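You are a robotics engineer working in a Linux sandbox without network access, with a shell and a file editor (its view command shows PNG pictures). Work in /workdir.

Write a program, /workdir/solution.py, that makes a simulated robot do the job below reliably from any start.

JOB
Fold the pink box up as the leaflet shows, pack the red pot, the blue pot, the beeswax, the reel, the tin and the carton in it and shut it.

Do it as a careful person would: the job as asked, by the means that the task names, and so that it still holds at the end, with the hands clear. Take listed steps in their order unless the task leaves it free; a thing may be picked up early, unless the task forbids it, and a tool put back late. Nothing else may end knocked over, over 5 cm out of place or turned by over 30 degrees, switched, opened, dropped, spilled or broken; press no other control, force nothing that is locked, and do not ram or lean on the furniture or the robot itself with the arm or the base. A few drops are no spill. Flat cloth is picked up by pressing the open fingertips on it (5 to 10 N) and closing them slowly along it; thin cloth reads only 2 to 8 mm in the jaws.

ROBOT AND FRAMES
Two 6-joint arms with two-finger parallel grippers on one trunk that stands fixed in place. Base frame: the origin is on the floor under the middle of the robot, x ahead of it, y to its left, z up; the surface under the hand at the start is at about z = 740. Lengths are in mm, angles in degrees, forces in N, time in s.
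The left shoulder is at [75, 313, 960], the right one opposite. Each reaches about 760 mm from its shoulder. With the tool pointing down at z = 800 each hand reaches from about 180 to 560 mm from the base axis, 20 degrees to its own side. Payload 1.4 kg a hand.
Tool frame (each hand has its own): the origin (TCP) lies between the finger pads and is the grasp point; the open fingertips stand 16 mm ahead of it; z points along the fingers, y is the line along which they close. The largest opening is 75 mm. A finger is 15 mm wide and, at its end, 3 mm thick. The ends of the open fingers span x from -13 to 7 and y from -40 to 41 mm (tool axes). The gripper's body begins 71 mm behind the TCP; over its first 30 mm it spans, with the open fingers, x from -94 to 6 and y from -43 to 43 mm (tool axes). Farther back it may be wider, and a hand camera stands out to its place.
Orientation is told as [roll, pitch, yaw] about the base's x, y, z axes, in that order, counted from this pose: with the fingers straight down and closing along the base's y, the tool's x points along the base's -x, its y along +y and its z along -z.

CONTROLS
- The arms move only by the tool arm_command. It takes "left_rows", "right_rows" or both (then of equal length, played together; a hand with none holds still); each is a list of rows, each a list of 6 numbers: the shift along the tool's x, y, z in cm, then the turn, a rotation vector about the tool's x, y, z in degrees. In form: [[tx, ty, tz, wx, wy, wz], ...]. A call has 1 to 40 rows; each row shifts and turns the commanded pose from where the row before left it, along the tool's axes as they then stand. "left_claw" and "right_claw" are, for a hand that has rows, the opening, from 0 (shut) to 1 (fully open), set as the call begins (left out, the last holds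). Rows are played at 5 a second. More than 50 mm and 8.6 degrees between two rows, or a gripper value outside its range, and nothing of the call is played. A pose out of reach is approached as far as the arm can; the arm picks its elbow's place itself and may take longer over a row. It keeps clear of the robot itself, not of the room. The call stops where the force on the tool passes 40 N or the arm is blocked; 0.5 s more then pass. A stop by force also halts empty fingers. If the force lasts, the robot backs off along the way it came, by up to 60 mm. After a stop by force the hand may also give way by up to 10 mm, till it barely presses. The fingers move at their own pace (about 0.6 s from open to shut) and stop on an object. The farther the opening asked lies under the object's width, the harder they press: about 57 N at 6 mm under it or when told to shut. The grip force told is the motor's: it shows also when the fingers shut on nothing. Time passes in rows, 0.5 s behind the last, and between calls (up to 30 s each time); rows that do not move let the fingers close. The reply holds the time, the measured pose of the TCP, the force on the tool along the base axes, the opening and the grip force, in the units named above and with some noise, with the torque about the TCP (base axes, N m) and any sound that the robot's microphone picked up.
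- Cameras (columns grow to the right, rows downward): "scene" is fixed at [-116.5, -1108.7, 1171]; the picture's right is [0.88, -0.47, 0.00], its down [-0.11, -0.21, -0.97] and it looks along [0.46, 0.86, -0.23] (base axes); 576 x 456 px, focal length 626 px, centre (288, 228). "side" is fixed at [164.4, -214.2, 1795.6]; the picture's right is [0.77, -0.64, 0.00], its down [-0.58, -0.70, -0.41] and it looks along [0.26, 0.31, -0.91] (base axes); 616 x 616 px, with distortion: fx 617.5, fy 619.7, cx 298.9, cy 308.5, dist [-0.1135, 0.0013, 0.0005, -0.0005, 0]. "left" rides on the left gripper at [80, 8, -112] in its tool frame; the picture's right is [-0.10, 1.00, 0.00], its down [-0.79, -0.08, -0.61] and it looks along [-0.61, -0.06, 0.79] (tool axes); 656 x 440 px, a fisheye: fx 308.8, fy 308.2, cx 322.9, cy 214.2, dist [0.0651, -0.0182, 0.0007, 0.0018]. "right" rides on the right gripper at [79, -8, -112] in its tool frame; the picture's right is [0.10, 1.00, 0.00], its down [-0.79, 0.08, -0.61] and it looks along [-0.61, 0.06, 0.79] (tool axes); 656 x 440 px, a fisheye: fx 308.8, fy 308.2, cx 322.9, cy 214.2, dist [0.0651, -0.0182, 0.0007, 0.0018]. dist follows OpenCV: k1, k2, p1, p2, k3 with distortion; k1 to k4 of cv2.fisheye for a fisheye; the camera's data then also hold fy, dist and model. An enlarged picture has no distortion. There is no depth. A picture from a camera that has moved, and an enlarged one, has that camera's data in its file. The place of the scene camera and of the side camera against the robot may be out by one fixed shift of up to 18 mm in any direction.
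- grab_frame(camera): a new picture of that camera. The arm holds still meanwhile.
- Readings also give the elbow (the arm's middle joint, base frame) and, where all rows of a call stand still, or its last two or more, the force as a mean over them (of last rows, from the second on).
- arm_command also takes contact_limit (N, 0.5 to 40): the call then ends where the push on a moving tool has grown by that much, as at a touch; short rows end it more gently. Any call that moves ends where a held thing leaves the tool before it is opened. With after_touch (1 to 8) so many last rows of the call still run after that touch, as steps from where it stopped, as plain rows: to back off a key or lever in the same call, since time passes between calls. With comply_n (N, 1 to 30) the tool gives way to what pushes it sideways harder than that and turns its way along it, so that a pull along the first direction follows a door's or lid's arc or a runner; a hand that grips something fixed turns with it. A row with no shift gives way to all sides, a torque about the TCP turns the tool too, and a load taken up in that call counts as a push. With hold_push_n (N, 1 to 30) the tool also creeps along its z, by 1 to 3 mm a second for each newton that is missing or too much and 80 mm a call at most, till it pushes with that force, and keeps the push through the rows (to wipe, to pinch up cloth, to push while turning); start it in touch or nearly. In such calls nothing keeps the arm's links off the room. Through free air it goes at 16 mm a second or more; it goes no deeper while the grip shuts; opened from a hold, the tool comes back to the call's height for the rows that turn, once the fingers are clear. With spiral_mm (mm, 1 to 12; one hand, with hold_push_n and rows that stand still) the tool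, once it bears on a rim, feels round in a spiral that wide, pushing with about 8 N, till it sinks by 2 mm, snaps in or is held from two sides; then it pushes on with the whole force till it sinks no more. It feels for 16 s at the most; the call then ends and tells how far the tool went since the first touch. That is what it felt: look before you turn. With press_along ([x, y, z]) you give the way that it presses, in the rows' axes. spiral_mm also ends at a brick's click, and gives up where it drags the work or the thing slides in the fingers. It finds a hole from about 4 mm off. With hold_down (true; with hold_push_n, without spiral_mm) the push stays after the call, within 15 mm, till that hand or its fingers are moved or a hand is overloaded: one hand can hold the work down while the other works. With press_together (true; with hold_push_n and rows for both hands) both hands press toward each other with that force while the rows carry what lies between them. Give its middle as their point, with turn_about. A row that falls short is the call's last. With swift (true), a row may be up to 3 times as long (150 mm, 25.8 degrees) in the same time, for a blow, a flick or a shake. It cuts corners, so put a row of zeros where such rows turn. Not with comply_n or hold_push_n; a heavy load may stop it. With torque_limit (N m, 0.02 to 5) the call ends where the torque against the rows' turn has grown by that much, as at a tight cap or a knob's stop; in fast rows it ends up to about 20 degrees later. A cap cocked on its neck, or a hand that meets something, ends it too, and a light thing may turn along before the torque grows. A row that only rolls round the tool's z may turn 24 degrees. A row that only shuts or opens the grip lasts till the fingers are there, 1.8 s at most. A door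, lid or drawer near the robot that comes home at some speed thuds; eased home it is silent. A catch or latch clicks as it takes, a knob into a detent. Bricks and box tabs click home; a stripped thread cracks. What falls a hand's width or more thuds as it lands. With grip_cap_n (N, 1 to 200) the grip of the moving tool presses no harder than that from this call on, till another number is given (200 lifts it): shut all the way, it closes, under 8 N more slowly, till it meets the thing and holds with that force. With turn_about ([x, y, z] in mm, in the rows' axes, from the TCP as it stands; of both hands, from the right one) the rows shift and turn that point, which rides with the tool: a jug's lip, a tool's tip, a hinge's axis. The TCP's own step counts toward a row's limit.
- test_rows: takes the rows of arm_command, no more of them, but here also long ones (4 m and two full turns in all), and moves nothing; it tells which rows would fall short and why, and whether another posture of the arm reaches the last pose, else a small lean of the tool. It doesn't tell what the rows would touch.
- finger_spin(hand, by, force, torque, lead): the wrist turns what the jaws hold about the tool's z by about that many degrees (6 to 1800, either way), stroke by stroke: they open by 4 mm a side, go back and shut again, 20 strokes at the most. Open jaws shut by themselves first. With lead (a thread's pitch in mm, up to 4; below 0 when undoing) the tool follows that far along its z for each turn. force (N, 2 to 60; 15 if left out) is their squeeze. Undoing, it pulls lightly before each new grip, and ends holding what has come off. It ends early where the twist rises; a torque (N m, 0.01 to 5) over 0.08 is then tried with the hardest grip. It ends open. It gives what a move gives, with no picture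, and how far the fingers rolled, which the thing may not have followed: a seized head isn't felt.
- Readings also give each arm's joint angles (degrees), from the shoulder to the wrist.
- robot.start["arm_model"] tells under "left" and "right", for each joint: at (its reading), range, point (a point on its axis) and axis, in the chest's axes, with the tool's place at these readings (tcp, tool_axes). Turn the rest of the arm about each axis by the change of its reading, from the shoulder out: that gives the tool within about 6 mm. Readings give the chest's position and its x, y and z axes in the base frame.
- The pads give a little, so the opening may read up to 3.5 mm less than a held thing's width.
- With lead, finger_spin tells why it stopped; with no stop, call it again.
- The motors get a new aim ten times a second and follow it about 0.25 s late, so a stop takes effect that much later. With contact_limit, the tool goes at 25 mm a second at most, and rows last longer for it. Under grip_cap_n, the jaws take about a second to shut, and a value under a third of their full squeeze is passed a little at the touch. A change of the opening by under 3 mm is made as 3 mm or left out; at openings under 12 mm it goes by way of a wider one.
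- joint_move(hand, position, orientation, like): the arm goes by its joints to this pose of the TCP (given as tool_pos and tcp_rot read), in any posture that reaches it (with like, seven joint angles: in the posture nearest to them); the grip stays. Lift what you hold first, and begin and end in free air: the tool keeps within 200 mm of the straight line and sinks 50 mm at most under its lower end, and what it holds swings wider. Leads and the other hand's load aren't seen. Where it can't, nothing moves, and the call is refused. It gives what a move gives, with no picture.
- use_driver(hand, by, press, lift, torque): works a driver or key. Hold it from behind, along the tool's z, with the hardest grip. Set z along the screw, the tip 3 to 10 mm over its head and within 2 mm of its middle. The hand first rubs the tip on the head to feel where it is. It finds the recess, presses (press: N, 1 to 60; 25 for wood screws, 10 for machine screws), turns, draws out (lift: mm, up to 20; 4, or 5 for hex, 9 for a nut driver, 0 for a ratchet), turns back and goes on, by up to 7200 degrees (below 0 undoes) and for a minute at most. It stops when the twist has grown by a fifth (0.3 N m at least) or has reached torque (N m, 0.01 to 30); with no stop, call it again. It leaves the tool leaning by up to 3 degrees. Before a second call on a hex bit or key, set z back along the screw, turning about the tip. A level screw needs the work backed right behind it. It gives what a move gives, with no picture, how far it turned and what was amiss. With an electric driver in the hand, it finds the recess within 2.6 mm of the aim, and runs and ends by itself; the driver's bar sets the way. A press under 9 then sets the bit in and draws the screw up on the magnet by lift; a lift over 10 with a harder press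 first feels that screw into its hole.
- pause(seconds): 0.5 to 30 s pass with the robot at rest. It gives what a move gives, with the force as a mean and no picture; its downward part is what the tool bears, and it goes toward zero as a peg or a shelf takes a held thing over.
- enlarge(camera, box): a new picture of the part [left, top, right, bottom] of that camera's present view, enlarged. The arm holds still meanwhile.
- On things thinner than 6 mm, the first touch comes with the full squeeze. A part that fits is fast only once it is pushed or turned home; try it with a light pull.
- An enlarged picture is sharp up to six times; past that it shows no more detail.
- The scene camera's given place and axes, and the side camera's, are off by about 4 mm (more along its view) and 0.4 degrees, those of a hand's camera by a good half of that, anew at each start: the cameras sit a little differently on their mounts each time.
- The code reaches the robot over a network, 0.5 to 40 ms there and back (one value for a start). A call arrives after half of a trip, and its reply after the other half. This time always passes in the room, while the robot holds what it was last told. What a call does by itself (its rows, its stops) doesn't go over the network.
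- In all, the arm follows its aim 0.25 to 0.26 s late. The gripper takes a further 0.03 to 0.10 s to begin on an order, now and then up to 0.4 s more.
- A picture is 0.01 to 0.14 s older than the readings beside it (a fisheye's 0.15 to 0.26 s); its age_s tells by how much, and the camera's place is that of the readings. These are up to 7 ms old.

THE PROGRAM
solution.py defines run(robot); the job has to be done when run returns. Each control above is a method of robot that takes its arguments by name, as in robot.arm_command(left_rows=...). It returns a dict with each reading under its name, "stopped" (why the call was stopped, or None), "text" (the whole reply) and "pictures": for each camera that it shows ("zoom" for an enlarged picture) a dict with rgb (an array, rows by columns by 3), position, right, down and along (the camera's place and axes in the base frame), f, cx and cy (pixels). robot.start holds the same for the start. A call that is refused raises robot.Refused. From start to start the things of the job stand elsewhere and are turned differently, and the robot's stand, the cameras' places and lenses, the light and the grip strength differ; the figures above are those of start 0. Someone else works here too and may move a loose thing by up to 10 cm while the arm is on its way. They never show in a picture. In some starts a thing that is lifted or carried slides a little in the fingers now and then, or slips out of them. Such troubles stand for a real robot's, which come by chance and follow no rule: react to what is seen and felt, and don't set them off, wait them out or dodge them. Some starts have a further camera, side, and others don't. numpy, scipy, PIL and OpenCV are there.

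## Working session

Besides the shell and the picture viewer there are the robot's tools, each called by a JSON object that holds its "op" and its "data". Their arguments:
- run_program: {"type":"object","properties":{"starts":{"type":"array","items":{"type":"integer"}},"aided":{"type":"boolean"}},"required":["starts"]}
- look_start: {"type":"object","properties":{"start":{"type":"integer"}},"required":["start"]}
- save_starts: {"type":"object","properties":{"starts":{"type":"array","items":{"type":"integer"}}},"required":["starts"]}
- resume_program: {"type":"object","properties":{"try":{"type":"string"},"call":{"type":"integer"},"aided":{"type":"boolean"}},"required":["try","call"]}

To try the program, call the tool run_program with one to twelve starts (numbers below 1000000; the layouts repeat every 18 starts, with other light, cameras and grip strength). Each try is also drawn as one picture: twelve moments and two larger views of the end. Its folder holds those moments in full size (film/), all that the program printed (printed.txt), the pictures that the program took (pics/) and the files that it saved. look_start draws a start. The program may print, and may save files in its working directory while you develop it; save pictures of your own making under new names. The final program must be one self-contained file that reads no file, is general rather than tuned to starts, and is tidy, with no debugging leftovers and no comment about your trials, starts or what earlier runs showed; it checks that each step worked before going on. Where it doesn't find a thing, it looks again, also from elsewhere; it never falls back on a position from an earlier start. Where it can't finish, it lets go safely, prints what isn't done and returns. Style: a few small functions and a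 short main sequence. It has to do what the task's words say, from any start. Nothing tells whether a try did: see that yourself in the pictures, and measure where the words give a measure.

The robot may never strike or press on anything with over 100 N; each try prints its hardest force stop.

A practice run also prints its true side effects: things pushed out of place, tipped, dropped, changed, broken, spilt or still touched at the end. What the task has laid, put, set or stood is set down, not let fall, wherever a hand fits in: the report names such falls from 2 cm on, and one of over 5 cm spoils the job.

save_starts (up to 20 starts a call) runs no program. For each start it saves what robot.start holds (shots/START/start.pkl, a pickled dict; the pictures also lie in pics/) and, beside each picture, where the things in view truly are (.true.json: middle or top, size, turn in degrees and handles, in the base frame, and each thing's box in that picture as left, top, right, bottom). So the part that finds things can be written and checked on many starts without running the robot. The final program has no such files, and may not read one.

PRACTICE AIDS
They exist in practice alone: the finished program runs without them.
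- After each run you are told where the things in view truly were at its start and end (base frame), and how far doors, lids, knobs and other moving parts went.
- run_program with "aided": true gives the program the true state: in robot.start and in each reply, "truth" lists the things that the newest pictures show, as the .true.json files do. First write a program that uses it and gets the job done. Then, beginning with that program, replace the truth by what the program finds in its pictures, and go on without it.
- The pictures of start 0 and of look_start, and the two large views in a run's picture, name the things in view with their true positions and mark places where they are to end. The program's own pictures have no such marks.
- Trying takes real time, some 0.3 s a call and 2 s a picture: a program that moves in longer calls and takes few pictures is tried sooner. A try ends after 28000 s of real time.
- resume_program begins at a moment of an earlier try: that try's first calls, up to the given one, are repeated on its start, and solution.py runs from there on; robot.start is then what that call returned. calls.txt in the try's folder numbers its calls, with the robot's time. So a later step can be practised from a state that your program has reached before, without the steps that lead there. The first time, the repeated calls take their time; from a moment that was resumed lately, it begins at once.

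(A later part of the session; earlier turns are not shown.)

```bash
cd /workdir; awk '/CHECKPOINT edges/{f=1} /CHECKPOINT packed/{f=0} f' runs/090_start67/log.txt | sed -e 's/ e([^)]*)//g' -e 's/array//' | cut -c1-170; echo; awk '/CHECKPOINT edges/{f=1} /CHECKPOINT gathered/{f=0} f' runs/089_start33/log.txt | sed -e 's/ e([^)]*)//g' -e 's/array//' | cut -c1-150 | head -40
```

```text
CHECKPOINT edges 428 t=779
   red pot 0.93 [679. 246.] 0 was [672.5 250. ] (([677.1, 246.6, 751. ]), 114.0, 0)
   look 59 t=792 wrong=0.024 (395,-32,3) (385,-35,742,3,0) 
   red pot 0.93 [678.  246.5] 0 was [679. 246.] (([677.1, 246.6, 751. ]), 114.0, 0)
took red pot left 175 39 l (297,263,7) d(-1,-2,1) F(2,-0,-1) o36 | [385, -35, 742, 3] flap=57.7
down True l (-17,-144,8) d(-1,-1,2) F(-0,-1,-2) o36 | [385, -35, 742, 3] 
   look 61 t=831 wrong=0.023 (395,-31,2) (385,-35,742,3,0) 
   reel 0.80 [597. 101.] 0 was [595. 105.] (([596.3, 102.1, 750. ]), -136.0, 0)
took reel left 160 32 l (209,121,7) d(-1,-1,1) F(3,-1,-1) o45 | [385, -35, 742, 3] 
down True l (57,-149,14) d(-1,-3,9) F(2,-2,-4) o45 | [385, -35, 742, 3] 
   look 63 t=868 wrong=0.025 (395,-31,3) (385,-35,742,3,0) 
   carton 0.66 [ 701.  -113.5] 84 was [ 697.5 -112.5] (([ 699.2, -113.5,  750. ]), -94.0, 0)
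took carton right 174 46 r (306,-94,8) d(0,2,1) F(2,0,-1) o0 | [385, -35, 742, 3] 
down False r (306,-94,8) d(0,2,1) F(2,0,-1) o0 | [385, -35, 742, 3] 
   carton 0.67 [ 757.  -105.5] 84 was [ 701.  -113.5] (([ 754.2, -109.8,  750. ]), -94.0, 0)
   look 66 t=893 wrong=0.023 (395,-31,3) (385,-35,742,3,0) 
   blue pot 0.74 [696.5 -32.5] 0 was [690. -30.] (([693.6, -33.5, 751. ]), -118.0, 0)
drawn r (267,-28,64) d(-0,-1,-3) F(-4,-2,2) o0 | [385, -35, 742, 3] 
   blue pot 0.76 [669.76 -47.52] 0 was [670.76 -43.52] (([667.5, -48.3, 751. ]), -118.0, 0)
   look 69 t=918 wrong=0.024 (395,-31,3) (385,-35,742,3,0) 
   blue pot 0.76 [668.76 -48.52] 0 was [669.76 -47.52] (([667.5, -48.3, 751. ]), -118.0, 0)
took blue pot right -158 46 r (276,-26,7) d(-0,2,1) F(4,1,-1) o37 | [385, -35, 742, 3] 
down True r (119,-106,6) d(-2,2,-1) F(1,0,-2) o37 | [385, -35, 742, 3] 
   look 71 t=943 wrong=0.025 (395,-32,3) (385,-35,742,3,0) 
   tin 0.76 [ 769. -242.] 0 was [ 762.5 -242.5] (([ 763.5, -243.8,  749. ]), -14.0, 0)
drawn r (326,-228,61) d(-1,0,-3) F(-4,-1,1) o0 | [385, -35, 742, 3] 
   tin 0.75 [ 738.59 -246.77] 0 was [ 741.09 -244.27] (([ 733.4, -248.7,  749. ]), -14.0, 0)
   look 74 t=968 wrong=0.022 (395,-31,3) (385,-35,742,3,0) 
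   tin 0.75 [ 733.09 -247.77] 0 was [ 738.59 -246.77] (([ 733.4, -248.7,  749. ]), -14.0, 0)
drawn r (290,-233,61) d(-0,-1,-3) F(-4,-0,2) o0 | [385, -35, 742, 3] 
   tin 0.72 [ 707.18 -252.45] 0 was [ 705.18 -249.95] (([ 704.4, -254.5,  749. ]), -14.0, 0)
   look 77 t=992 wrong=0.023 (395,-31,3) (385,-35,742,3,0) 
   tin 0.85 [ 707.68 -253.45] 0 was [ 707.18 -252.45] (([ 704.4, -254.5,  749. ]), -14.0, 0)
took tin right -176 39 r (306,-235,7) d(-0,1,1) F(1,-0,-1) o34 | [385, -35, 742, 3] 
down True r (-20,-335,5) d(0,-2,-1) F(-0,-0,-5) o34 | [385, -35, 742, 3] 
   look 79 t=1022 wrong=0.023 (395,-31,3) (385,-35,742,3,0) 
   carton 0.70 [ 756.  -109.5] 84 was [ 757.  -105.5] (([ 754.2, -109.8,  750. ]), -94.0, 0)
drawn r (327,-101,62) d(-1,-0,-4) F(-4,-1,3) o0 | [385, -35, 742, 3] 
   carton 0.71 [ 728.03 -119.52] 84 was [ 729.03 -117.02] (([ 723.1, -120.6,  750. ]), -94.0, 0)
   look 82 t=1046 wrong=0.023 (395,-31,3) (385,-35,742,3,0) 
   carton 0.70 [ 725.53 -120.52] 84 was [ 728.03 -119.52] (([ 723.1, -120.6,  750. ]), -94.0, 0)
drawn r (297,-111,63) d(-0,-1,-3) F(-4,-1,2) o0 | [385, -35, 742, 3] 
   carton 0.69 [ 698.99 -128.81] 84 was [ 698.49 -127.81] (([ 697.1, -129.5,  750. ]), -95.0, 0)
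   look 85 t=1070 wrong=0.023 (395,-31,3) (385,-35,742,3,0) 
   carton 0.65 [ 697.99 -129.81] 84 was [ 698.99 -128.81] (([ 697.1, -129.5,  750. ]), -95.0, 0)
drawn r (269,-119,63) d(0,-0,-3) F(-3,-0,2) o0 | [385, -35, 742, 3] 
   carton 0.68 [ 671.44 -138.04] 84 was [ 670.94 -137.04] (([ 670. , -138.3,  750. ]), -95.0, 0)
   look 88 t=1095 wrong=0.023 (395,-31,3) (385,-35,742,3,0) 
   carton 0.67 [ 671.94 -137.54] 84 was [ 671.44 -138.04] (([ 670. , -138.3,  750. ]), -95.0, 0)
took carton right 174 39 r (277,-118,7) d(1,1,1) F(4,1,-1) o49 | [385, -35, 742, 3] 
down True r (-95,-335,8) d(-0,-3,2) F(1,-2,-8) o49 | [385, -35, 742, 3] 
   look 90 t=1127 wrong=0.025 (395,-31,3) (385,-35,742,3,0) 
CHECKPOINT gathered 589 t=1127
gripped r (-1,-79,24) d(-1,-1,-3) F(1,0,-9) o9 | [385, -33, 741, 3] inner=90.7
flap held l (-4,289,15) d(-4,-3,-1) F(0,-0,-2) o2 | [385, -33, 742, 3] 
lifted l (-2,166,197) d(-2,5,0) F(4,-4,2) o2 | [386, -33, 743, 2] flap=48.5 lid=13.0
freed l (-1,293,128) d(-1,-1,1) F(1,1,2) o26 | [385, -33, 741, 3] flap=57.8
   look 91 t=1160 wrong=0.021 (396,-30,3) (385,-33,741,3,0) back=20.2/-0 lid=-4.4/-0
gripped r (-1,-79,23) d(-1,-0,-4) F(-3,-1,-9) o9 | [385, -32, 741, 3] 
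upright l (-2,57,115) d(-2,1,-2) F(3,-4,-1) o0 r (-1,-79,23) d(-1,-0,-4) F(-1,0,-10) o9 | [385, -32, 742, 3] lid=19.7
   look 92 t=1198 wrong=0.019 (396,-29,3) (385,-32,741,3,0) back=35.7/-0 lid=4.8/20
CHECKPOINT open 619 t=1198
   red pot 0.93 [ 382.23 -174.  ] 0 was [ 384.73 -173.  ] (([ 382.8, -172.8,  751. ]), 33.0, 0)
took red pot right -159 25 r (-15,-142,4) d(3,2,-1) F(2,1,-2) o37 | [385, -32, 741, 3] 
down True r (34,54,10) d(2,-1,2) F(3,2,-2) o36 | [385, -32, 741, 3] back=36.0 bear+=90.1
   look 94 t=1225 wrong=0.021 (397,-30,3) (385,-32,741,3,0) back=29.8/36 lid=11.7/20
   red pot 0.91 [429.76  21.47] 0 was [426.76  24.47] (([425.9,  22. , 754. ]), 102.0, 0)
   blue pot 0.81 [ 518.36 -132.54] 0 was [ 516.36 -134.54] (([ 516.1, -133.5,  751. ]), -91.0, 0)
took blue pot right -175 25 r (121,-105,5) d(3,3,-0) F(1,0,-1) o37 | [385, -32, 741, 3] 
down True r (-30,54,8) d(0,-1,-0) F(4,4,-2) o37 | [385, -32, 741, 3] 
   look 96 t=1252 wrong=0.023 (397,-30,3) (385,-32,741,3,0) back=32.4/36 lid=8.8/20
   blue pot 0.88 [367.77  16.68] 0 was [364.77  19.68] (([364.9,  17.3, 754. ]), -4.0, 0)
   beeswax 0.87 [ 655.  -243.5] 0 was [ 650.  -242.5] (([ 651.5, -243.2,  749. ]), -15.0, 0)
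   look 98 t=1263 wrong=0.021 (395,-29,3) (385,-32,741,3,0) back=34.6/36 lid=6.9/5
   beeswax 0.85 [ 652.5 -243. ] 0 was [ 655.  -243.5] (([ 651.5, -243.2,  749. ]), -15.0, 0)
took beeswax right -175 32 r (251,-224,7) d(2,2,1) F(1,0,-1) o35 | [385, -32, 741, 3] lid=4.9
   stop: stopped in row 5 (right hand): the held thing left the tool; the comma []
down False r (250,-225,82) d(0,0,0) F(-2,1,0) o15 | [385, -32, 741, 3] 
   beeswax 0.86 [ 649.78 -243.75] 0 was [ 653.78 -241.25] (([ 648.4, -246.2,  749. ]), -14.0, 0)
   look 101 t=1287 wrong=0.022 (395,-29,3) (385,-32,741,3,0) back=36.3/36 lid=3.5/5
   beeswax 0.87 [ 653.28 -244.75] 0 was [ 649.78 -243.75] (([ 648.4, -246.2,  749. ]), -14.0, 0)
   look 103 t=1298 wrong=0.022 (395,-28,3) (385,-32,741,3,0) back=36.4/36 lid=3.5/5
   beeswax 0.85 [ 650.78 -245.75] 0 was [ 653.28 -244.75] (([ 648.4, -246.2,  749. ]), -14.0, 0)
took beeswax right -175 32 r (248,-230,6) d(1,-0,1) F(1,-0,-1) o35 | [385, -32, 741, 3] 
down True r (-28,-142,5) d(-2,-1,-1) F(-0,0,-2) o35 | [385, -32, 741, 3] 
   look 105 t=1326 wrong=0.024 (395,-28,3) (385,-32,741,3,0) back=35.8/36 lid=4.4/5
   beeswax 0.84 [ 370.91 -175.37] 0 was [ 371.91 -172.87] (([ 371.8, -173.7,  749. ]), 1.0, 0)
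took beeswax right -158 25 r (-27,-144,4) d(2,1,-1) F(1,0,-1) o35 | [385, -32, 741, 3] 
down True r (-33,12,8) d(-1,-2,-0) F(1,2,-0) o35 | [385, -32, 741, 3] 
   look 107 t=1354 wrong=0.026 (397,-30,3) (385,-32,741,3,0) back=32.4/36 lid=7.4/5
   beeswax 0.86 [364.99 -23.56] 0 was [361.99 -20.56] (([360.7, -20.7, 752. ]), 71.0, 0)
   reel 0.69 [ 454.4  -173.31] 0 was [ 456.9  -175.31] (([ 453.8, -173.2,  750. ]), -167.0, 0)
took reel right -163 25 r (55,-144,4) d(2,1,-1) F(1,0,-1) o45 | [385, -32, 741, 3] 
down True r (24,11,8) d(0,-0,0) F(2,2,-1) o45 | [385, -32, 741, 3] 
   look 109 t=1381 wrong=0.023 (395,-28,3) (385,-32,741,3,0) back=34.9/36 lid=5.3/5
   reel 0.76 [420.31 -21.94] 0 was [420.31 -20.44] (([419.6, -23. , 753. ]), -92.0, 0)
   tin 0.99 [ 387.05 -366.85] 0 was [ 386.55 -365.85] (([ 385.8, -366.8,  749. ]), -30.0, 0)
took tin right 169 25 r (-21,-339,4) d(1,-1,-1) F(1,-1,-1) o34 | [385, -32, 741, 3] 
down True r (37,-29,8) d(-0,0,0) F(2,2,-1) o34 | [385, -32, 741, 3] 
   look 111 t=1411 wrong=0.028 (396,-29,3) (385,-32,741,3,0) back=34.5/36 lid=6.4/5
   tin 1.01 [433.78 -59.76] 0 was [433.78 -58.26] (([432.4, -61.1, 752. ]), 74.0, 0)
   carton 0.69 [ 314.45 -366.93] 18 was [ 313.95 -367.43] (([ 312.8, -369.4,  750. ]), -164.0, 0)
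took carton right 108 25 r (-100,-334,4) d(-3,2,-1) F(-0,-1,-2) o49 | [385, -32, 741, 3] 
down True r (-25,-26,7) d(-1,-1,-1) F(3,3,-2) o49 | [385, -32, 741, 3] 
   look 113 t=1445 wrong=0.034 (395,-29,3) (385,-32,741,3,0) back=33.4/36 lid=7.2/5
   carton 0.58 [373.74 -54.02] 6 was [372.24 -58.52] (([371.5, -54.7, 753. ]), 2.0, 0)

CHECKPOINT edges 467 t=864
   red pot 0.91 [586.5 -12. ] 0.0 was [587.5 -12.5] (([586. , -14.3, 751. ]), 144.0, 0)
took red pot right -151 32 r (202,25,6) d(-0,1,1) F(5,3,-1) o36 | [394, -28, 742, -1] 
down True r (4,-140,5) d(-2,0,-1) F(0,-0,-2) o36 | [394, -28, 742, -1] 
   blue pot 0.92 [624.5 239. ] 0.0 was [622.5 240. ] (([622.8, 241.8, 751. ]), -16.0, 0)
took blue pot left 174 25 l (239,274,5) d(4,-0,0) F(2,-0,-0) o36 | [394, -28, 742, -1] flap=57.7
down True l (-68,-169,5) d(-2,0,0) F(0,-1,-2) o36 | [394, -28, 742, -1] 
   beeswax 0.86 [ 643.5 -190.5] 0.0 was [ 647.5 -192.5] (([ 644.2, -193.2,  749. ]), 149.0, 0)
took beeswax right -170 32 r (264,-152,6) d(-0,1,1) F(4,1,-1) o34 | [394, -28, 742, -1] 
down True r (65,-176,4) d(-3,0,-1) F(1,-1,-1) o34 | [394, -28, 742, -1] 
   reel 0.81 [715. 370.] 0.0 was [710.  372.5] (([709.6, 372.8, 750. ]), -98.0, 0)
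took reel left -174 39 l (327,410,21) d(5,2,15) F(10,1,-4) o66 | [394, -28, 742, -1] 
down False l (327,410,21) d(5,2,15) F(10,1,-4) o66 | [394, -28, 742, -1] 
   reel 0.78 [682.5 369. ] 0.0 was [715. 370.] (([709.6, 372.8, 750. ]), -98.0, 0)
   reel 0.80 [716. 374.] 0.0 was [682.5 369. ] (([709.6, 372.8, 750. ]), -98.0, 0)
   reel 0.78 [715.  374.5] 0.0 was [716. 374.] (([709.6, 372.8, 750. ]), -98.0, 0)
took reel left -174 39 l (333,414,29) d(11,1,23) F(5,1,-6) o66 | [394, -28, 742, -1] 
down False l (333,414,29) d(11,1,23) F(5,1,-6) o66 | [394, -28, 742, -1] 
   reel 0.28 [666. 369.] 0.0 was [715.  374.5] (([709.6, 372.8, 750. ]), -98.0, 0)
   reel 0.66 [715.5 375. ] 0.0 was [715.  374.5] (([709.6, 372.8, 750. ]), -98.0, 0)
   reel 0.81 [716. 374.] 0.0 was [715.5 375. ] (([709.6, 372.8, 750. ]), -98.0, 0)
took reel left -173 39 l (327,413,18) d(4,0,12) F(9,1,-4) o66 | [394, -28, 742, -1] 
down False l (327,413,18) d(4,0,12) F(9,1,-4) o66 | [394, -28, 742, -1] 
   reel 0.00 [586. 244.] 0.0 was [716. 374.] (([709.6, 372.8, 750. ]), -98.0, 0)
   reel 0.71 [715. 373.] 0.0 was [716. 374.] (([709.6, 372.8, 750. ]), -98.0, 0)
   reel 0.83 [717. 372.] 0.0 was [715. 373.] (([709.6, 372.8, 750. ]), -98.0, 0)
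   reel 0.78 [713. 371.] 0.0 was [717. 372.] (([709.6, 372.8, 750. ]), -98.0, 0)
took reel left -174 46 l (322,410,7) d(1,1,0) F(3,0,-1) o45 | [394, -28, 742, -1] 
down True l (124,-140,7) d(-2,1,1) F(2,-2,-2) o45 | [394, -28, 742, -1] 
   carton 0.71 [603.   81.5] 90.0 was [602.5  82.5] (([600.9,  80.7, 750. ]), 93.0, 0)
took carton left 180 32 l (219,117,6) d(2,0,0) F(4,-2,-1) o49 | [394, -28, 742, -1] 
down True l (206,7,6) d(-1,2,1) F(-1,-1,-1) o49 | [394, -28, 742, -1] 
   carton 0.67 [588.28 -22.69] 60.0 was [589.28 -26.19] (([588. , -24.3, 750. ]), 62.0, 0)
took carton right 240 32 r (205,15,7) d(1,0,2) F(1,1,-1) o33 | [394, -28, 742, -1] 
down True r (104,-283,5) d(-2,0,-1) F(0,-1,-2) o33 | [394, -28, 742, -1] 
```

{"op": "run_program", "data": {"starts": [54,55,58,61,62,63,64,65,66,68,69,71], "aided": true}}

```text
start 54: the program ran to its end; ended at 1369 s after 718 calls; force stops 0; side effects: none; picture: runs/091_start54/film.png
truly, at the start (base frame, mm): pink box middle [386.0, -24.0, 741.0], turned 5.0 degrees; red pot middle [537.0, 235.0, 751.0], turned -177.0 degrees; pink box inside top [386.0, -22.0, 743.0], turned 5.0 degrees; blue pot middle [512.0, 352.0, 751.0], turned 20.0 degrees; beeswax middle [591.0, -194.0, 749.0], turned 19.0 degrees; reel middle [608.0, 58.0, 750.0], turned 126.0 degrees; tin middle [535.0, 51.0, 749.0], turned -180.0 degrees; carton middle [607.0, -77.0, 750.0], turned 64.0 degrees; pink box lid middle [368.0, 182.0, 741.0], turned to 0.0 degrees (shut 90.0, open 0.0); pink box left lid wing middle [278.0, 177.0, 741.0], turned to 0.0 degrees (shut 90.0, open 0.0); pink box lid flap middle [360.0, 277.0, 741.0], turned to 0.0 degrees (shut 90.0, open 0.0); pink box right lid wing middle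 [458.0, 193.0, 741.0], turned to 0.0 degrees (shut 90.0, open 0.0); pink box back wall middle [377.0, 82.0, 741.0], turned to -0.0 degrees (shut 90.0, open 0.0); pink box left back ear middle [277.0, 73.0, 741.0], turned to 0.0 degrees (shut 90.0, open 0.0); pink box right back ear middle [477.0, 90.0, 741.0], turned to 0.0 degrees (shut 90.0, open 0.0); pink box left front ear middle [295.0, -139.0, 741.0], turned to -0.0 degrees (shut 90.0, open 0.0)
truly, at the end (base frame, mm): pink box middle [389.0, -43.0, 741.0], turned -6.0 degrees; red pot middle [426.0, 8.0, 754.0], turned 168.0 degrees; pink box inside top [389.0, -42.0, 743.0], turned -6.0 degrees; blue pot middle [367.0, 14.0, 754.0], turned -18.0 degrees; beeswax middle [360.0, -29.0, 752.0], turned 94.0 degrees; reel middle [416.0, -35.0, 753.0], turned 122.0 degrees; tin middle [424.0, -76.0, 752.0], turned -130.0 degrees; carton middle [362.0, -67.0, 753.0], turned 174.0 degrees; pink box lid middle [389.0, -36.0, 786.0], turned to 94.8 degrees (shut 90.0, open 0.0); pink box left lid wing middle [318.0, -31.0, 768.0], turned to 92.4 degrees (shut 90.0, open 0.0); pink box left side middle [313.0, -35.0, 766.0], turned to 89.9 degrees (shut 90.0, open 0.0); pink box wall top middle [381.0, -121.0, 790.0], turned to 86.8 degrees (shut 90.0, open 0.0); pink box left back ear middle [347.0, 40.0, 765.0], turned to 89.8 degrees (shut 90.0, open 0.0); pink box left front ear middle [334.0, -116.0, 766.0], turned to 89.6 degrees (shut 90.0, open 0.0); pink box back wall middle [397.0, 39.0, 766.0], turned to 87.6 degrees (shut 90.0, open 0.0); pink box inner wall middle [381.0, -118.0, 766.0], turned to 92.3 degrees (shut 90.0, open 0.0)
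truly, parts that move: pink box lid turns from 90 (shut) to 0 (open) degrees: 0 at the start, -0.3 to 94.8 on the way, 94.8 at the end; pink box left lid wing turns from 90 (shut) to 0 (open) degrees: 0 at the start, 0 to 172 on the way, 92.4 at the end; pink box lid flap turns from 90 (shut) to 0 (open) degrees: 0 at the start, 0 to 112.8 on the way, 84.9 at the end; pink box right lid wing turns from 90 (shut) to 0 (open) degrees: 0 at the start, 0 to 172 on the way, 94.3 at the end; pink box back wall turns from 90 (shut) to 0 (open) degrees: -0 at the start, -0.4 to 90.6 on the way, 87.6 at the end; pink box left back ear turns from 90 (shut) to 0 (open) degrees: 0 at the start, -76.5 to 172.1 on the way, 89.8 at the end; pink box right back ear turns from 90 (shut) to 0 (open) degrees: 0 at the start, -30.7 to 172.1 on the way, 90.4 at the end; pink box left front ear turns from 90 (shut) to 0 (open) degrees: -0 at the start, -76.6 to 172.1 on the way, 89.6 at the end

start 55: the program ran to its end; ended at 1450 s after 782 calls; force stops 0; side effects: none; picture: runs/091_start55/film.png
truly, at the start (base frame, mm): pink box middle [385.0, -34.0, 741.0], turned -15.0 degrees; red pot middle [639.0, 81.0, 751.0], turned -147.0 degrees; pink box inside top [386.0, -32.0, 743.0], turned -15.0 degrees; blue pot middle [632.0, -15.0, 751.0], turned 95.0 degrees; beeswax middle [605.0, -109.0, 749.0], turned 114.0 degrees; reel middle [597.0, 172.0, 750.0], turned -11.0 degrees; tin middle [530.0, -170.0, 749.0], turned 162.0 degrees; carton middle [640.0, -225.0, 750.0], turned 173.0 degrees; pink box left back ear middle [316.0, 94.0, 741.0], turned to 0.0 degrees (shut 90.0, open 0.0); pink box left lid wing middle [352.0, 192.0, 741.0], turned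 to 0.0 degrees (shut 90.0, open 0.0); pink box left front ear middle [260.0, -111.0, 741.0], turned to -0.0 degrees (shut 90.0, open 0.0); pink box wall top middle [351.0, -162.0, 741.0], turned to -0.0 degrees (shut 90.0, open 0.0); pink box front wall middle [358.0, -136.0, 741.0], turned to -0.0 degrees (shut 90.0, open 0.0); pink box inner wall middle [344.0, -188.0, 741.0], turned to 0.0 degrees (shut 90.0, open 0.0); pink box back wall middle [413.0, 68.0, 741.0], turned to -0.0 degrees (shut 90.0, open 0.0); pink box lid middle [439.0, 165.0, 741.0], turned to 0.0 degrees (shut 90.0, open 0.0)
truly, at the end (base frame, mm): pink box middle [382.0, -35.0, 741.0], turned -4.0 degrees; red pot middle [418.0, 16.0, 754.0], turned -146.0 degrees; pink box inside top [382.0, -33.0, 743.0], turned -4.0 degrees; blue pot middle [358.0, 21.0, 754.0], turned 149.0 degrees; beeswax middle [353.0, -21.0, 752.0], turned 179.0 degrees; reel middle [410.0, -26.0, 753.0], turned -54.0 degrees; tin middle [418.0, -73.0, 752.0], turned -127.0 degrees; carton middle [357.0, -60.0, 753.0], turned 178.0 degrees; pink box lid middle [382.0, -28.0, 786.0], turned to 94.7 degrees (shut 90.0, open 0.0); pink box left lid wing middle [312.0, -26.0, 768.0], turned to 95.9 degrees (shut 90.0, open 0.0); pink box left side middle [305.0, -30.0, 766.0], turned to 89.9 degrees (shut 90.0, open 0.0); pink box wall top middle [376.0, -113.0, 790.0], turned to 87.6 degrees (shut 90.0, open 0.0); pink box left back ear middle [338.0, 46.0, 766.0], turned to 90.1 degrees (shut 90.0, open 0.0); pink box left front ear middle [329.0, -110.0, 766.0], turned to 89.6 degrees (shut 90.0, open 0.0); pink box back wall middle [387.0, 47.0, 766.0], turned to 87.7 degrees (shut 90.0, open 0.0); pink box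 inner wall middle [376.0, -110.0, 766.0], turned to 92.4 degrees (shut 90.0, open 0.0)
truly, parts that move: pink box left back ear turns from 90 (shut) to 0 (open) degrees: 0 at the start, -76.7 to 172.1 on the way, 90.1 at the end; pink box left lid wing turns from 90 (shut) to 0 (open) degrees: 0 at the start, 0 to 172 on the way, 95.9 at the end; pink box left front ear turns from 90 (shut) to 0 (open) degrees: -0 at the start, -76.7 to 172.1 on the way, 89.6 at the end; pink box wall top turns from 90 (shut) to 0 (open) degrees: -0 at the start, -0 to 97.8 on the way, 87.6 at the end; pink box front wall turns from 90 (shut) to 0 (open) degrees: -0 at the start, -0.3 to 90.6 on the way, 89.5 at the end; pink box inner wall turns from 90 (shut) to 0 (open) degrees: 0 at the start, 0 to 110.1 on the way, 92.4 at the end; pink box back wall turns from 90 (shut) to 0 (open) degrees: -0 at the start, -0.6 to 90.6 on the way, 87.7 at the end; pink box lid turns from 90 (shut) to 0 (open) degrees: 0 at the start, -0.4 to 94.7 on the way, 94.7 at the end

start 58: the program ran to its end; ended at 1251 s after 659 calls; force stops 0; side effects: none; picture: runs/091_start58/film.png
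truly, at the start (base frame, mm): pink box middle [369.0, -75.0, 741.0], turned -10.0 degrees; red pot middle [560.0, 60.0, 751.0], turned -143.0 degrees; pink box inside top [369.0, -74.0, 743.0], turned -10.0 degrees; blue pot middle [561.0, -37.0, 751.0], turned -4.0 degrees; beeswax middle [541.0, -313.0, 749.0], turned 22.0 degrees; reel middle [577.0, 238.0, 750.0], turned 22.0 degrees; tin middle [576.0, -145.0, 749.0], turned -73.0 degrees; carton middle [666.0, -89.0, 750.0], turned -138.0 degrees; pink box left back ear middle [288.0, 45.0, 741.0], turned to 0.0 degrees (shut 90.0, open 0.0); pink box left lid wing middle [316.0, 146.0, 741.0], turned to 0.0 degrees (shut 90.0, open 0.0); pink box back wall middle [387.0, 29.0, 741.0], turned to -0.0 degrees (shut 90.0, open 0.0); pink box left side middle [270.0, -58.0, 741.0], turned to -0.0 degrees (shut 90.0, open 0.0); pink box lid middle [405.0, 128.0, 741.0], turned to 0.0 degrees (shut 90.0, open 0.0); pink box lid flap middle [421.0, 222.0, 741.0], turned to 0.0 degrees (shut 90.0, open 0.0); pink box right lid wing middle [494.0, 115.0, 741.0], turned to 0.0 degrees (shut 90.0, open 0.0); teal peg bar middle [436.0, -678.0, 753.0], turned -87.0 degrees
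truly, at the end (base frame, mm): pink box middle [379.0, -33.0, 741.0], turned -2.0 degrees; red pot middle [415.0, 19.0, 754.0], turned -105.0 degrees; pink box inside top [379.0, -31.0, 743.0], turned -2.0 degrees; blue pot middle [353.0, 17.0, 754.0], turned 56.0 degrees; beeswax middle [350.0, -22.0, 752.0], turned 100.0 degrees; reel middle [408.0, -26.0, 753.0], turned 1.0 degrees; tin middle [417.0, -70.0, 752.0], turned -1.0 degrees; carton middle [355.0, -61.0, 753.0], turned -2.0 degrees; pink box lid middle [380.0, -26.0, 786.0], turned to 94.8 degrees (shut 90.0, open 0.0); pink box left lid wing middle [308.0, -26.0, 768.0], turned to 92.3 degrees (shut 90.0, open 0.0); pink box left side middle [303.0, -31.0, 766.0], turned to 89.7 degrees (shut 90.0, open 0.0); pink box wall top middle [377.0, -111.0, 790.0], turned to 84.7 degrees (shut 90.0, open 0.0); pink box left back ear middle [332.0, 47.0, 766.0], turned to 90.0 degrees (shut 90.0, open 0.0); pink box left front ear middle [329.0, -110.0, 766.0], turned to 89.6 degrees (shut 90.0, open 0.0); pink box inner wall middle [377.0, -108.0, 766.0], turned to 94.4 degrees (shut 90.0, open 0.0); pink box back wall middle [382.0, 50.0, 766.0], turned to 87.6 degrees (shut 90.0, open 0.0)
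truly, parts that move: pink box left back ear turns from 90 (shut) to 0 (open) degrees: 0 at the start, -77 to 172.1 on the way, 90 at the end; pink box left lid wing turns from 90 (shut) to 0 (open) degrees: 0 at the start, 0 to 172 on the way, 92.3 at the end; pink box back wall turns from 90 (shut) to 0 (open) degrees: -0 at the start, -0.6 to 90.6 on the way, 87.6 at the end; pink box left side turns from 90 (shut) to 0 (open) degrees: -0 at the start, -0 to 160.8 on the way, 89.7 at the end; pink box lid turns from 90 (shut) to 0 (open) degrees: 0 at the start, -0.3 to 94.8 on the way, 94.8 at the end; pink box lid flap turns from 90 (shut) to 0 (open) degrees: 0 at the start, 0 to 112.6 on the way, 84.9 at the end; pink box right lid wing turns from 90 (shut) to 0 (open) degrees: 0 at the start, 0 to 172 on the way, 93.8 at the end; pink box left front ear turns from 90 (shut) to 0 (open) degrees: -0 at the start, -77 to 172.1 on the way, 89.6 at the end

start 61: the program ran to its end; ended at 1473 s after 768 calls; force stops 0; side effects: none; picture: runs/091_start61/film.png
truly, at the start (base frame, mm): pink box middle [412.0, -73.0, 741.0], turned 14.0 degrees; red pot middle [551.0, 137.0, 751.0], turned 111.0 degrees; pink box inside top [412.0, -72.0, 743.0], turned 14.0 degrees; blue pot middle [646.0, 150.0, 751.0], turned 173.0 degrees; beeswax middle [608.0, -199.0, 749.0], turned 101.0 degrees; reel middle [554.0, 213.0, 750.0], turned -159.0 degrees; tin middle [645.0, -263.0, 749.0], turned -57.0 degrees; carton middle [617.0, -20.0, 750.0], turned -153.0 degrees; teal peg bar middle [436.0, -628.0, 753.0], turned -87.0 degrees; pink peg bar middle [486.0, -632.0, 753.0], turned 88.0 degrees; pink box left lid wing middle [275.0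, 109.0, 741.0], turned to 0.0 degrees (shut 90.0, open 0.0); pink box lid middle [363.0, 127.0, 741.0], turned to 0.0 degrees (shut 90.0, open 0.0); pink box lid flap middle [341.0, 220.0, 741.0], turned to 0.0 degrees (shut 90.0, open 0.0); pink peg bar middle [536.0, -628.0, 753.0], turned -89.0 degrees; pink box right lid wing middle [451.0, 152.0, 741.0], turned to 0.0 degrees (shut 90.0, open 0.0); pink box left back ear middle [290.0, 5.0, 741.0], turned to 0.0 degrees (shut 90.0, open 0.0)
truly, at the end (base frame, mm): pink box middle [389.0, -41.0, 741.0], turned -1.0 degrees; red pot middle [419.0, 13.0, 754.0], turned 143.0 degrees; pink box inside top [389.0, -40.0, 743.0], turned -1.0 degrees; blue pot middle [361.0, 15.0, 754.0], turned -151.0 degrees; beeswax middle [358.0, -28.0, 752.0], turned 179.0 degrees; reel middle [411.0, -29.0, 753.0], turned -175.0 degrees; tin middle [422.0, -71.0, 752.0], turned 28.0 degrees; carton middle [362.0, -66.0, 753.0], turned -2.0 degrees; pink box lid middle [389.0, -34.0, 786.0], turned to 94.8 degrees (shut 90.0, open 0.0); pink box left lid wing middle [319.0, -35.0, 768.0], turned to 95.7 degrees (shut 90.0, open 0.0); pink box left side middle [312.0, -39.0, 766.0], turned to 89.6 degrees (shut 90.0, open 0.0); pink box wall top middle [387.0, -120.0, 790.0], turned to 85.3 degrees (shut 90.0, open 0.0); pink box left back ear middle [341.0, 38.0, 766.0], turned to 89.6 degrees (shut 90.0, open 0.0); pink box left front ear middle [339.0, -119.0, 766.0], turned to 89.6 degrees (shut 90.0, open 0.0); pink box inner wall middle [387.0, -116.0, 766.0], turned to 93.8 degrees (shut 90.0, open 0.0); pink box lid flap middle [387.0, -112.0, 764.0], turned to 84.9 degrees (shut 90.0, open 0.0)
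truly, parts that move: pink box left lid wing turns from 90 (shut) to 0 (open) degrees: 0 at the start, 0 to 172 on the way, 95.7 at the end; pink box lid turns from 90 (shut) to 0 (open) degrees: 0 at the start, -0.3 to 94.8 on the way, 94.8 at the end; pink box lid flap turns from 90 (shut) to 0 (open) degrees: 0 at the start, 0 to 112.9 on the way, 84.9 at the end; pink box right lid wing turns from 90 (shut) to 0 (open) degrees: 0 at the start, 0 to 172 on the way, 96.6 at the end; pink box left back ear turns from 90 (shut) to 0 (open) degrees: 0 at the start, -69.2 to 172.1 on the way, 89.6 at the end; pink box left front ear turns from 90 (shut) to 0 (open) degrees: -0 at the start, -69.3 to 172.1 on the way, 89.6 at the end; pink box left side turns from 90 (shut) to 0 (open) degrees: -0 at the start, -0 to 159.4 on the way, 89.6 at the end; pink box back wall turns from 90 (shut) to 0 (open) degrees: -0 at the start, -0.8 to 90.6 on the way, 88.6 at the end

start 62: the program ran to its end; ended at 1362 s after 724 calls; force stops 0; side effects: none; picture: runs/091_start62/film.png
truly, at the start (base frame, mm): pink box middle [324.0, 175.0, 741.0], turned 8.0 degrees; red pot middle [560.0, 324.0, 751.0], turned 172.0 degrees; pink box inside top [324.0, 177.0, 743.0], turned 8.0 degrees; blue pot middle [518.0, -55.0, 751.0], turned -170.0 degrees; beeswax middle [541.0, -195.0, 749.0], turned 87.0 degrees; reel middle [422.0, -47.0, 750.0], turned 11.0 degrees; tin middle [593.0, 135.0, 749.0], turned 139.0 degrees; carton middle [611.0, -126.0, 750.0], turned 103.0 degrees; teal peg bar middle [386.0, -528.0, 753.0], turned -87.0 degrees; pink box lid flap middle [283.0, 475.0, 741.0], turned to 0.0 degrees (shut 90.0, open 0.0); pink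 peg bar middle [436.0, -532.0, 753.0], turned 88.0 degrees; pink box lid middle [296.0, 380.0, 741.0], turned to 0.0 degrees (shut 90.0, open 0.0); pink box left lid wing middle [206.0, 371.0, 741.0], turned to 0.0 degrees (shut 90.0, open 0.0); pink box right lid wing middle [385.0, 395.0, 741.0], turned to 0.0 degrees (shut 90.0, open 0.0); pink peg bar middle [486.0, -528.0, 753.0], turned -89.0 degrees; purple t-shirt middle [397.0, 669.0, 765.0], its own corners (two of the hem, then the upper outer ends) [[330.0, 667.0, 742.0], [396.0, 644.0, 767.0], [374.0, 749.0, 741.0], [376.0, 591.0, 741.0]], the middle of its top edge [467.0, 741.0, 741.0], 20% lying open
truly, at the end (base frame, mm): pink box middle [383.0, -30.0, 741.0], turned 0.0 degrees; red pot middle [414.0, 21.0, 754.0], turned -177.0 degrees; pink box inside top [383.0, -28.0, 743.0], turned 0.0 degrees; blue pot middle [356.0, 21.0, 754.0], turned -108.0 degrees; beeswax middle [354.0, -18.0, 752.0], turned 67.0 degrees; reel middle [409.0, -21.0, 753.0], turned 68.0 degrees; tin middle [420.0, -60.0, 752.0], turned 131.0 degrees; carton middle [359.0, -58.0, 753.0], turned -180.0 degrees; pink box lid middle [383.0, -23.0, 786.0], turned to 94.8 degrees (shut 90.0, open 0.0); pink box left lid wing middle [312.0, -26.0, 768.0], turned to 92.3 degrees (shut 90.0, open 0.0); pink box left side middle [306.0, -31.0, 766.0], turned to 89.7 degrees (shut 90.0, open 0.0); pink box wall top middle [384.0, -109.0, 790.0], turned to 86.2 degrees (shut 90.0, open 0.0); pink box left back ear middle [333.0, 48.0, 766.0], turned to 90.1 degrees (shut 90.0, open 0.0); pink box left front ear middle [336.0, -109.0, 766.0], turned to 89.6 degrees (shut 90.0, open 0.0); pink box inner wall middle [384.0, -105.0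, 766.0], turned to 93.0 degrees (shut 90.0, open 0.0); pink box back wall middle [382.0, 53.0, 766.0], turned to 87.6 degrees (shut 90.0, open 0.0)
truly, parts that move: pink box lid flap turns from 90 (shut) to 0 (open) degrees: 0 at the start, 0 to 106.3 on the way, 84.9 at the end; pink box lid turns from 90 (shut) to 0 (open) degrees: 0 at the start, -0.3 to 94.8 on the way, 94.8 at the end; pink box left lid wing turns from 90 (shut) to 0 (open) degrees: 0 at the start, 0 to 172 on the way, 92.3 at the end; pink box right lid wing turns from 90 (shut) to 0 (open) degrees: 0 at the start, 0 to 172 on the way, 95.6 at the end; pink box back wall turns from 90 (shut) to 0 (open) degrees: -0 at the start, -0.5 to 90.6 on the way, 87.6 at the end; pink box inner wall turns from 90 (shut) to 0 (open) degrees: 0 at the start, 0 to 106.1 on the way, 93 at the end; pink box wall top turns from 90 (shut) to 0 (open) degrees: -0 at the start, -0 to 97.4 on the way, 86.2 at the end; pink box front wall turns from 90 (shut) to 0 (open) degrees: -0 at the start, -0.2 to 90.6 on the way, 89.4 at the end

start 63: the program ran to its end; ended at 1360 s after 724 calls; force stops 0; side effects: none; picture: runs/091_start63/film.png
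truly, at the start (base frame, mm): pink box middle [319.0, -103.0, 741.0], turned -27.0 degrees; red pot middle [523.0, 231.0, 751.0], turned -126.0 degrees; pink box inside top [319.0, -102.0, 743.0], turned -27.0 degrees; blue pot middle [585.0, 121.0, 751.0], turned 155.0 degrees; beeswax middle [546.0, -232.0, 749.0], turned -90.0 degrees; reel middle [559.0, -3.0, 750.0], turned 125.0 degrees; tin middle [618.0, -243.0, 749.0], turned -37.0 degrees; carton middle [573.0, -173.0, 750.0], turned 151.0 degrees; teal peg bar middle [336.0, -578.0, 753.0], turned -87.0 degrees; pink peg bar middle [386.0, -582.0, 753.0], turned 88.0 degrees; pink peg bar middle [436.0, -578.0, 753.0], turned -89.0 degrees; purple t-shirt middle [347.0, 619.0, 765.0], its own corners (two of the hem, then the upper outer ends) [[280.0, 617.0, 742.0], [346.0, 594.0, 767.0], [324.0, 699.0, 741.0], [326.0, 541.0, 741.0]], the middle of its top edge [417.0, 691.0, 741.0], 20% lying open; yellow peg bar middle [486.0, -582.0, 753.0], turned -87.0 degrees; teal peg bar middle [536.0, -578.0, 753.0], turned -92.0 degrees; stud rail middle [554.0, -708.0, 748.0], turned -1.0 degrees; pink box inner wall middle [247.0, -246.0, 741.0], turned to 0.0 degrees (shut 90.0, open 0.0)
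truly, at the end (base frame, mm): pink box middle [389.0, -30.0, 741.0], turned -3.0 degrees; red pot middle [426.0, 23.0, 754.0], turned -103.0 degrees; pink box inside top [389.0, -28.0, 743.0], turned -3.0 degrees; blue pot middle [367.0, 26.0, 754.0], turned 132.0 degrees; beeswax middle [361.0, -18.0, 752.0], turned -8.0 degrees; reel middle [416.0, -26.0, 753.0], turned -179.0 degrees; tin middle [424.0, -67.0, 752.0], turned 41.0 degrees; carton middle [358.0, -63.0, 753.0], turned 180.0 degrees; pink box lid middle [390.0, -23.0, 786.0], turned to 94.5 degrees (shut 90.0, open 0.0); pink box left lid wing middle [319.0, -22.0, 768.0], turned to 92.9 degrees (shut 90.0, open 0.0); pink box left side middle [313.0, -26.0, 766.0], turned to 89.6 degrees (shut 90.0, open 0.0); pink box wall top middle [385.0, -108.0, 790.0], turned to 85.9 degrees (shut 90.0, open 0.0); pink box left back ear middle [344.0, 51.0, 766.0], turned to 89.9 degrees (shut 90.0, open 0.0); pink box left front ear middle [338.0, -106.0, 766.0], turned to 89.6 degrees (shut 90.0, open 0.0); pink box back wall middle [394.0, 52.0, 766.0], turned to 87.9 degrees (shut 90.0, open 0.0); pink box inner wall middle [385.0, -105.0, 766.0], turned to 93.2 degrees (shut 90.0, open 0.0)
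truly, parts that move: pink box inner wall turns from 90 (shut) to 0 (open) degrees: 0 at the start, 0 to 111.7 on the way, 93.2 at the end; pink box left lid wing turns from 90 (shut) to 0 (open) degrees: 0 at the start, 0 to 172 on the way, 92.9 at the end; pink box front wall turns from 90 (shut) to 0 (open) degrees: -0 at the start, -0.3 to 90.6 on the way, 89.4 at the end; pink box left back ear turns from 90 (shut) to 0 (open) degrees: 0 at the start, -63.4 to 172.1 on the way, 89.9 at the end; pink box wall top turns from 90 (shut) to 0 (open) degrees: -0 at the start, -0.6 to 97.4 on the way, 85.9 at the end; pink box right front ear turns from 90 (shut) to 0 (open) degrees: -0 at the start, -38.9 to 172 on the way, 89.6 at the end; pink box lid turns from 90 (shut) to 0 (open) degrees: 0 at the start, -0.4 to 94.5 on the way, 94.5 at the end; pink box right side turns from 90 (shut) to 0 (open) degrees: -0 at the start, -0 to 149.3 on the way, 89.1 at the end

start 64: the program ran to its end; ended at 1415 s after 754 calls; force stops 0; side effects: none; picture: runs/091_start64/film.png
truly, at the start (base frame, mm): pink box middle [385.0, -80.0, 741.0], turned 35.0 degrees; red pot middle [520.0, 87.0, 751.0], turned -170.0 degrees; pink box inside top [384.0, -79.0, 743.0], turned 35.0 degrees; blue pot middle [618.0, -32.0, 751.0], turned -13.0 degrees; beeswax middle [597.0, -348.0, 749.0], turned -140.0 degrees; reel middle [644.0, 39.0, 750.0], turned 1.0 degrees; tin middle [636.0, -142.0, 749.0], turned 119.0 degrees; carton middle [597.0, -238.0, 750.0], turned 83.0 degrees; pink box left side middle [302.0, -138.0, 741.0], turned to -0.0 degrees (shut 90.0, open 0.0); pink box left front ear middle [364.0, -226.0, 741.0], turned to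 -0.0 degrees (shut 90.0, open 0.0); pink box left back ear middle [242.0, -52.0, 741.0], turned to 0.0 degrees (shut 90.0, open 0.0); purple t-shirt middle [447.0, 519.0, 765.0], its own corners (two of the hem, then the upper outer ends) [[380.0, 517.0, 742.0], [446.0, 494.0, 767.0], [424.0, 599.0, 741.0], [426.0, 441.0, 741.0]], the middle of its top edge [517.0, 591.0, 741.0], 20% lying open; pink box front wall middle [446.0, -167.0, 741.0], turned to -0.0 degrees (shut 90.0, open 0.0); pink box wall top middle [461.0, -189.0, 741.0], turned to -0.0 degrees (shut 90.0, open 0.0); pink box back wall middle [324.0, 6.0, 741.0], turned to -0.0 degrees (shut 90.0, open 0.0); pink box inner wall middle [477.0, -211.0, 741.0], turned to 0.0 degrees (shut 90.0, open 0.0)
truly, at the end (base frame, mm): pink box middle [395.0, -48.0, 741.0], turned 0.0 degrees; red pot middle [427.0, 2.0, 754.0], turned -133.0 degrees; pink box inside top [395.0, -47.0, 743.0], turned 0.0 degrees; blue pot middle [367.0, 1.0, 754.0], turned 52.0 degrees; beeswax middle [365.0, -41.0, 752.0], turned -56.0 degrees; reel middle [421.0, -40.0, 753.0], turned 6.0 degrees; tin middle [432.0, -83.0, 752.0], turned -169.0 degrees; carton middle [372.0, -82.0, 753.0], turned -180.0 degrees; pink box lid middle [394.0, -41.0, 786.0], turned to 94.9 degrees (shut 90.0, open 0.0); pink box left lid wing middle [323.0, -44.0, 768.0], turned to 92.9 degrees (shut 90.0, open 0.0); pink box wall top middle [395.0, -127.0, 790.0], turned to 85.8 degrees (shut 90.0, open 0.0); pink box left side middle [318.0, -49.0, 766.0], turned to 89.6 degrees (shut 90.0, open 0.0); pink box left front ear middle [348.0, -127.0, 766.0], turned to 89.6 degrees (shut 90.0, open 0.0); pink box left back ear middle [344.0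, 30.0, 766.0], turned to 89.6 degrees (shut 90.0, open 0.0); pink box inner wall middle [395.0, -123.0, 766.0], turned to 93.4 degrees (shut 90.0, open 0.0); pink box lid flap middle [395.0, -118.0, 763.0], turned to 84.8 degrees (shut 90.0, open 0.0)
truly, parts that move: pink box left side turns from 90 (shut) to 0 (open) degrees: -0 at the start, -0 to 152.1 on the way, 89.6 at the end; pink box left front ear turns from 90 (shut) to 0 (open) degrees: -0 at the start, -45.3 to 172.1 on the way, 89.6 at the end; pink box left back ear turns from 90 (shut) to 0 (open) degrees: 0 at the start, -45.2 to 172.1 on the way, 89.6 at the end; pink box front wall turns from 90 (shut) to 0 (open) degrees: -0 at the start, -0.3 to 90.6 on the way, 89.4 at the end; pink box wall top turns from 90 (shut) to 0 (open) degrees: -0 at the start, -1.5 to 97.3 on the way, 85.8 at the end; pink box back wall turns from 90 (shut) to 0 (open) degrees: -0 at the start, -0.6 to 90.6 on the way, 90.2 at the end; pink box inner wall turns from 90 (shut) to 0 (open) degrees: 0 at the start, 0 to 110.9 on the way, 93.4 at the end; pink box lid turns from 90 (shut) to 0 (open) degrees: -0 at the start, -0.4 to 94.9 on the way, 94.9 at the end

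start 65: the program ran to its end; ended at 1415 s after 760 calls; force stops 0; side effects: none; picture: runs/091_start65/film.png
truly, at the start (base frame, mm): pink box middle [307.0, 42.0, 741.0], turned -12.0 degrees; red pot middle [547.0, 51.0, 751.0], turned -177.0 degrees; pink box inside top [308.0, 43.0, 743.0], turned -12.0 degrees; blue pot middle [491.0, -21.0, 751.0], turned -96.0 degrees; beeswax middle [432.0, -231.0, 749.0], turned -154.0 degrees; reel middle [560.0, -120.0, 750.0], turned 85.0 degrees; tin middle [303.0, -294.0, 749.0], turned 46.0 degrees; carton middle [479.0, -148.0, 750.0], turned 46.0 degrees; pink box back wall middle [330.0, 145.0, 741.0], turned to -0.0 degrees (shut 90.0, open 0.0); pink box right side middle [406.0, 20.0, 741.0], turned to -0.0 degrees (shut 90.0, open 0.0); pink box right back ear middle [428.0, 123.0, 741.0], turned to 0.0 degrees (shut 90.0, open 0.0); pink box inner wall middle [273.0, -115.0, 741.0], turned to 0.0 degrees (shut 90.0, open 0.0); pink box left side middle [209.0, 63.0, 741.0], turned to -0.0 degrees (shut 90.0, open 0.0); pink box left back ear middle [232.0, 166.0, 741.0], turned to 0.0 degrees (shut 90.0, open 0.0); pink box wall top middle [279.0, -88.0, 741.0], turned to -0.0 degrees (shut 90.0, open 0.0); pink box right front ear middle [382.0, -85.0, 741.0], turned to -0.0 degrees (shut 90.0, open 0.0)
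truly, at the end (base frame, mm): pink box middle [383.0, -40.0, 741.0], turned -7.0 degrees; red pot middle [423.0, 9.0, 754.0], turned -127.0 degrees; pink box inside top [383.0, -38.0, 743.0], turned -7.0 degrees; blue pot middle [362.0, 12.0, 754.0], turned -45.0 degrees; beeswax middle [355.0, -25.0, 752.0], turned -70.0 degrees; reel middle [409.0, -37.0, 753.0], turned 147.0 degrees; tin middle [415.0, -79.0, 752.0], turned -159.0 degrees; carton middle [354.0, -67.0, 753.0], turned 173.0 degrees; pink box lid middle [384.0, -33.0, 786.0], turned to 94.8 degrees (shut 90.0, open 0.0); pink box left lid wing middle [314.0, -27.0, 768.0], turned to 96.2 degrees (shut 90.0, open 0.0); pink box wall top middle [374.0, -118.0, 790.0], turned to 86.0 degrees (shut 90.0, open 0.0); pink box left side middle [307.0, -31.0, 766.0], turned to 89.8 degrees (shut 90.0, open 0.0); pink box left front ear middle [327.0, -113.0, 766.0], turned to 89.6 degrees (shut 90.0, open 0.0); pink box left back ear middle [343.0, 43.0, 766.0], turned to 89.6 degrees (shut 90.0, open 0.0); pink box inner wall middle [375.0, -114.0, 766.0], turned to 93.1 degrees (shut 90.0, open 0.0); pink box lid flap middle [375.0, -110.0, 763.0], turned to 84.9 degrees (shut 90.0, open 0.0)
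truly, parts that move: pink box back wall turns from 90 (shut) to 0 (open) degrees: -0 at the start, -0.5 to 90.6 on the way, 87.6 at the end; pink box right side turns from 90 (shut) to 0 (open) degrees: -0 at the start, -0 to 148.6 on the way, 89.2 at the end; pink box right back ear turns from 90 (shut) to 0 (open) degrees: 0 at the start, -30.7 to 172.1 on the way, 90.4 at the end; pink box inner wall turns from 90 (shut) to 0 (open) degrees: 0 at the start, 0 to 111 on the way, 93.1 at the end; pink box left side turns from 90 (shut) to 0 (open) degrees: -0 at the start, -0 to 160.8 on the way, 89.8 at the end; pink box left back ear turns from 90 (shut) to 0 (open) degrees: 0 at the start, -77.1 to 172.1 on the way, 89.6 at the end; pink box wall top turns from 90 (shut) to 0 (open) degrees: -0 at the start, -0.6 to 97.5 on the way, 86 at the end; pink box right front ear turns from 90 (shut) to 0 (open) degrees: -0 at the start, -35.7 to 172.1 on the way, 89.6 at the end

start 66: the program ran to its end; ended at 1368 s after 727 calls; force stops 0; side effects: none; picture: runs/091_start66/film.png
truly, at the start (base frame, mm): pink box middle [285.0, -112.0, 741.0], turned -23.0 degrees; red pot middle [505.0, 179.0, 751.0], turned 114.0 degrees; pink box inside top [286.0, -110.0, 743.0], turned -23.0 degrees; blue pot middle [501.0, -157.0, 751.0], turned 128.0 degrees; beeswax middle [439.0, -246.0, 749.0], turned -161.0 degrees; reel middle [536.0, -9.0, 750.0], turned 95.0 degrees; tin middle [536.0, -76.0, 749.0], turned -42.0 degrees; carton middle [546.0, -291.0, 750.0], turned -161.0 degrees; purple t-shirt middle [347.0, 569.0, 765.0], its own corners (two of the hem, then the upper outer ends) [[280.0, 567.0, 742.0], [346.0, 544.0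, 767.0], [324.0, 649.0, 741.0], [326.0, 491.0, 741.0]], the middle of its top edge [417.0, 641.0, 741.0], 20% lying open; pink box right front ear middle [335.0, -250.0, 741.0], turned to -0.0 degrees (shut 90.0, open 0.0); pink box inner wall middle [222.0, -259.0, 741.0], turned to 0.0 degrees (shut 90.0, open 0.0); pink box wall top middle [233.0, -234.0, 741.0], turned to -0.0 degrees (shut 90.0, open 0.0); pink box front wall middle [244.0, -209.0, 741.0], turned to -0.0 degrees (shut 90.0, open 0.0); pink box right side middle [378.0, -151.0, 741.0], turned to -0.0 degrees (shut 90.0, open 0.0); pink box left front ear middle [151.0, -171.0, 741.0], turned to -0.0 degrees (shut 90.0, open 0.0); pink box right back ear middle [419.0, -54.0, 741.0], turned to 0.0 degrees (shut 90.0, open 0.0)
truly, at the end (base frame, mm): pink box middle [376.0, -54.0, 741.0], turned -4.0 degrees; red pot middle [411.0, -3.0, 754.0], turned 140.0 degrees; pink box inside top [377.0, -52.0, 743.0], turned -4.0 degrees; blue pot middle [352.0, -1.0, 754.0], turned -164.0 degrees; beeswax middle [348.0, -41.0, 752.0], turned -69.0 degrees; reel middle [401.0, -48.0, 753.0], turned 150.0 degrees; tin middle [410.0, -88.0, 752.0], turned 20.0 degrees; carton middle [349.0, -82.0, 753.0], turned -4.0 degrees; pink box lid middle [377.0, -47.0, 786.0], turned to 94.8 degrees (shut 90.0, open 0.0); pink box left lid wing middle [307.0, -44.0, 768.0], turned to 96.2 degrees (shut 90.0, open 0.0); pink box left side middle [300.0, -48.0, 766.0], turned to 89.6 degrees (shut 90.0, open 0.0); pink box wall top middle [371.0, -132.0, 790.0], turned to 86.3 degrees (shut 90.0, open 0.0); pink box left back ear middle [333.0, 28.0, 766.0], turned to 90.0 degrees (shut 90.0, open 0.0); pink box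 left front ear middle [323.0, -128.0, 766.0], turned to 89.6 degrees (shut 90.0, open 0.0); pink box inner wall middle [371.0, -128.0, 766.0], turned to 92.9 degrees (shut 90.0, open 0.0); pink box lid flap middle [371.0, -124.0, 764.0], turned to 84.9 degrees (shut 90.0, open 0.0)
truly, parts that move: pink box right front ear turns from 90 (shut) to 0 (open) degrees: -0 at the start, -38.2 to 172.1 on the way, 89.6 at the end; pink box inner wall turns from 90 (shut) to 0 (open) degrees: 0 at the start, 0 to 110.9 on the way, 92.9 at the end; pink box wall top turns from 90 (shut) to 0 (open) degrees: -0 at the start, -0.8 to 97.3 on the way, 86.3 at the end; pink box front wall turns from 90 (shut) to 0 (open) degrees: -0 at the start, -0.3 to 90.6 on the way, 89.4 at the end; pink box right side turns from 90 (shut) to 0 (open) degrees: -0 at the start, -0 to 149.1 on the way, 89.2 at the end; pink box left front ear turns from 90 (shut) to 0 (open) degrees: -0 at the start, -73.2 to 172.1 on the way, 89.6 at the end; pink box right back ear turns from 90 (shut) to 0 (open) degrees: 0 at the start, -31.6 to 172.1 on the way, 90.3 at the end; pink box left lid wing turns from 90 (shut) to 0 (open) degrees: 0 at the start, 0 to 172 on the way, 96.2 at the end

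start 68: the program ran to its end; ended at 1288 s after 688 calls; force stops 0; side effects: none; picture: runs/091_start68/film.png
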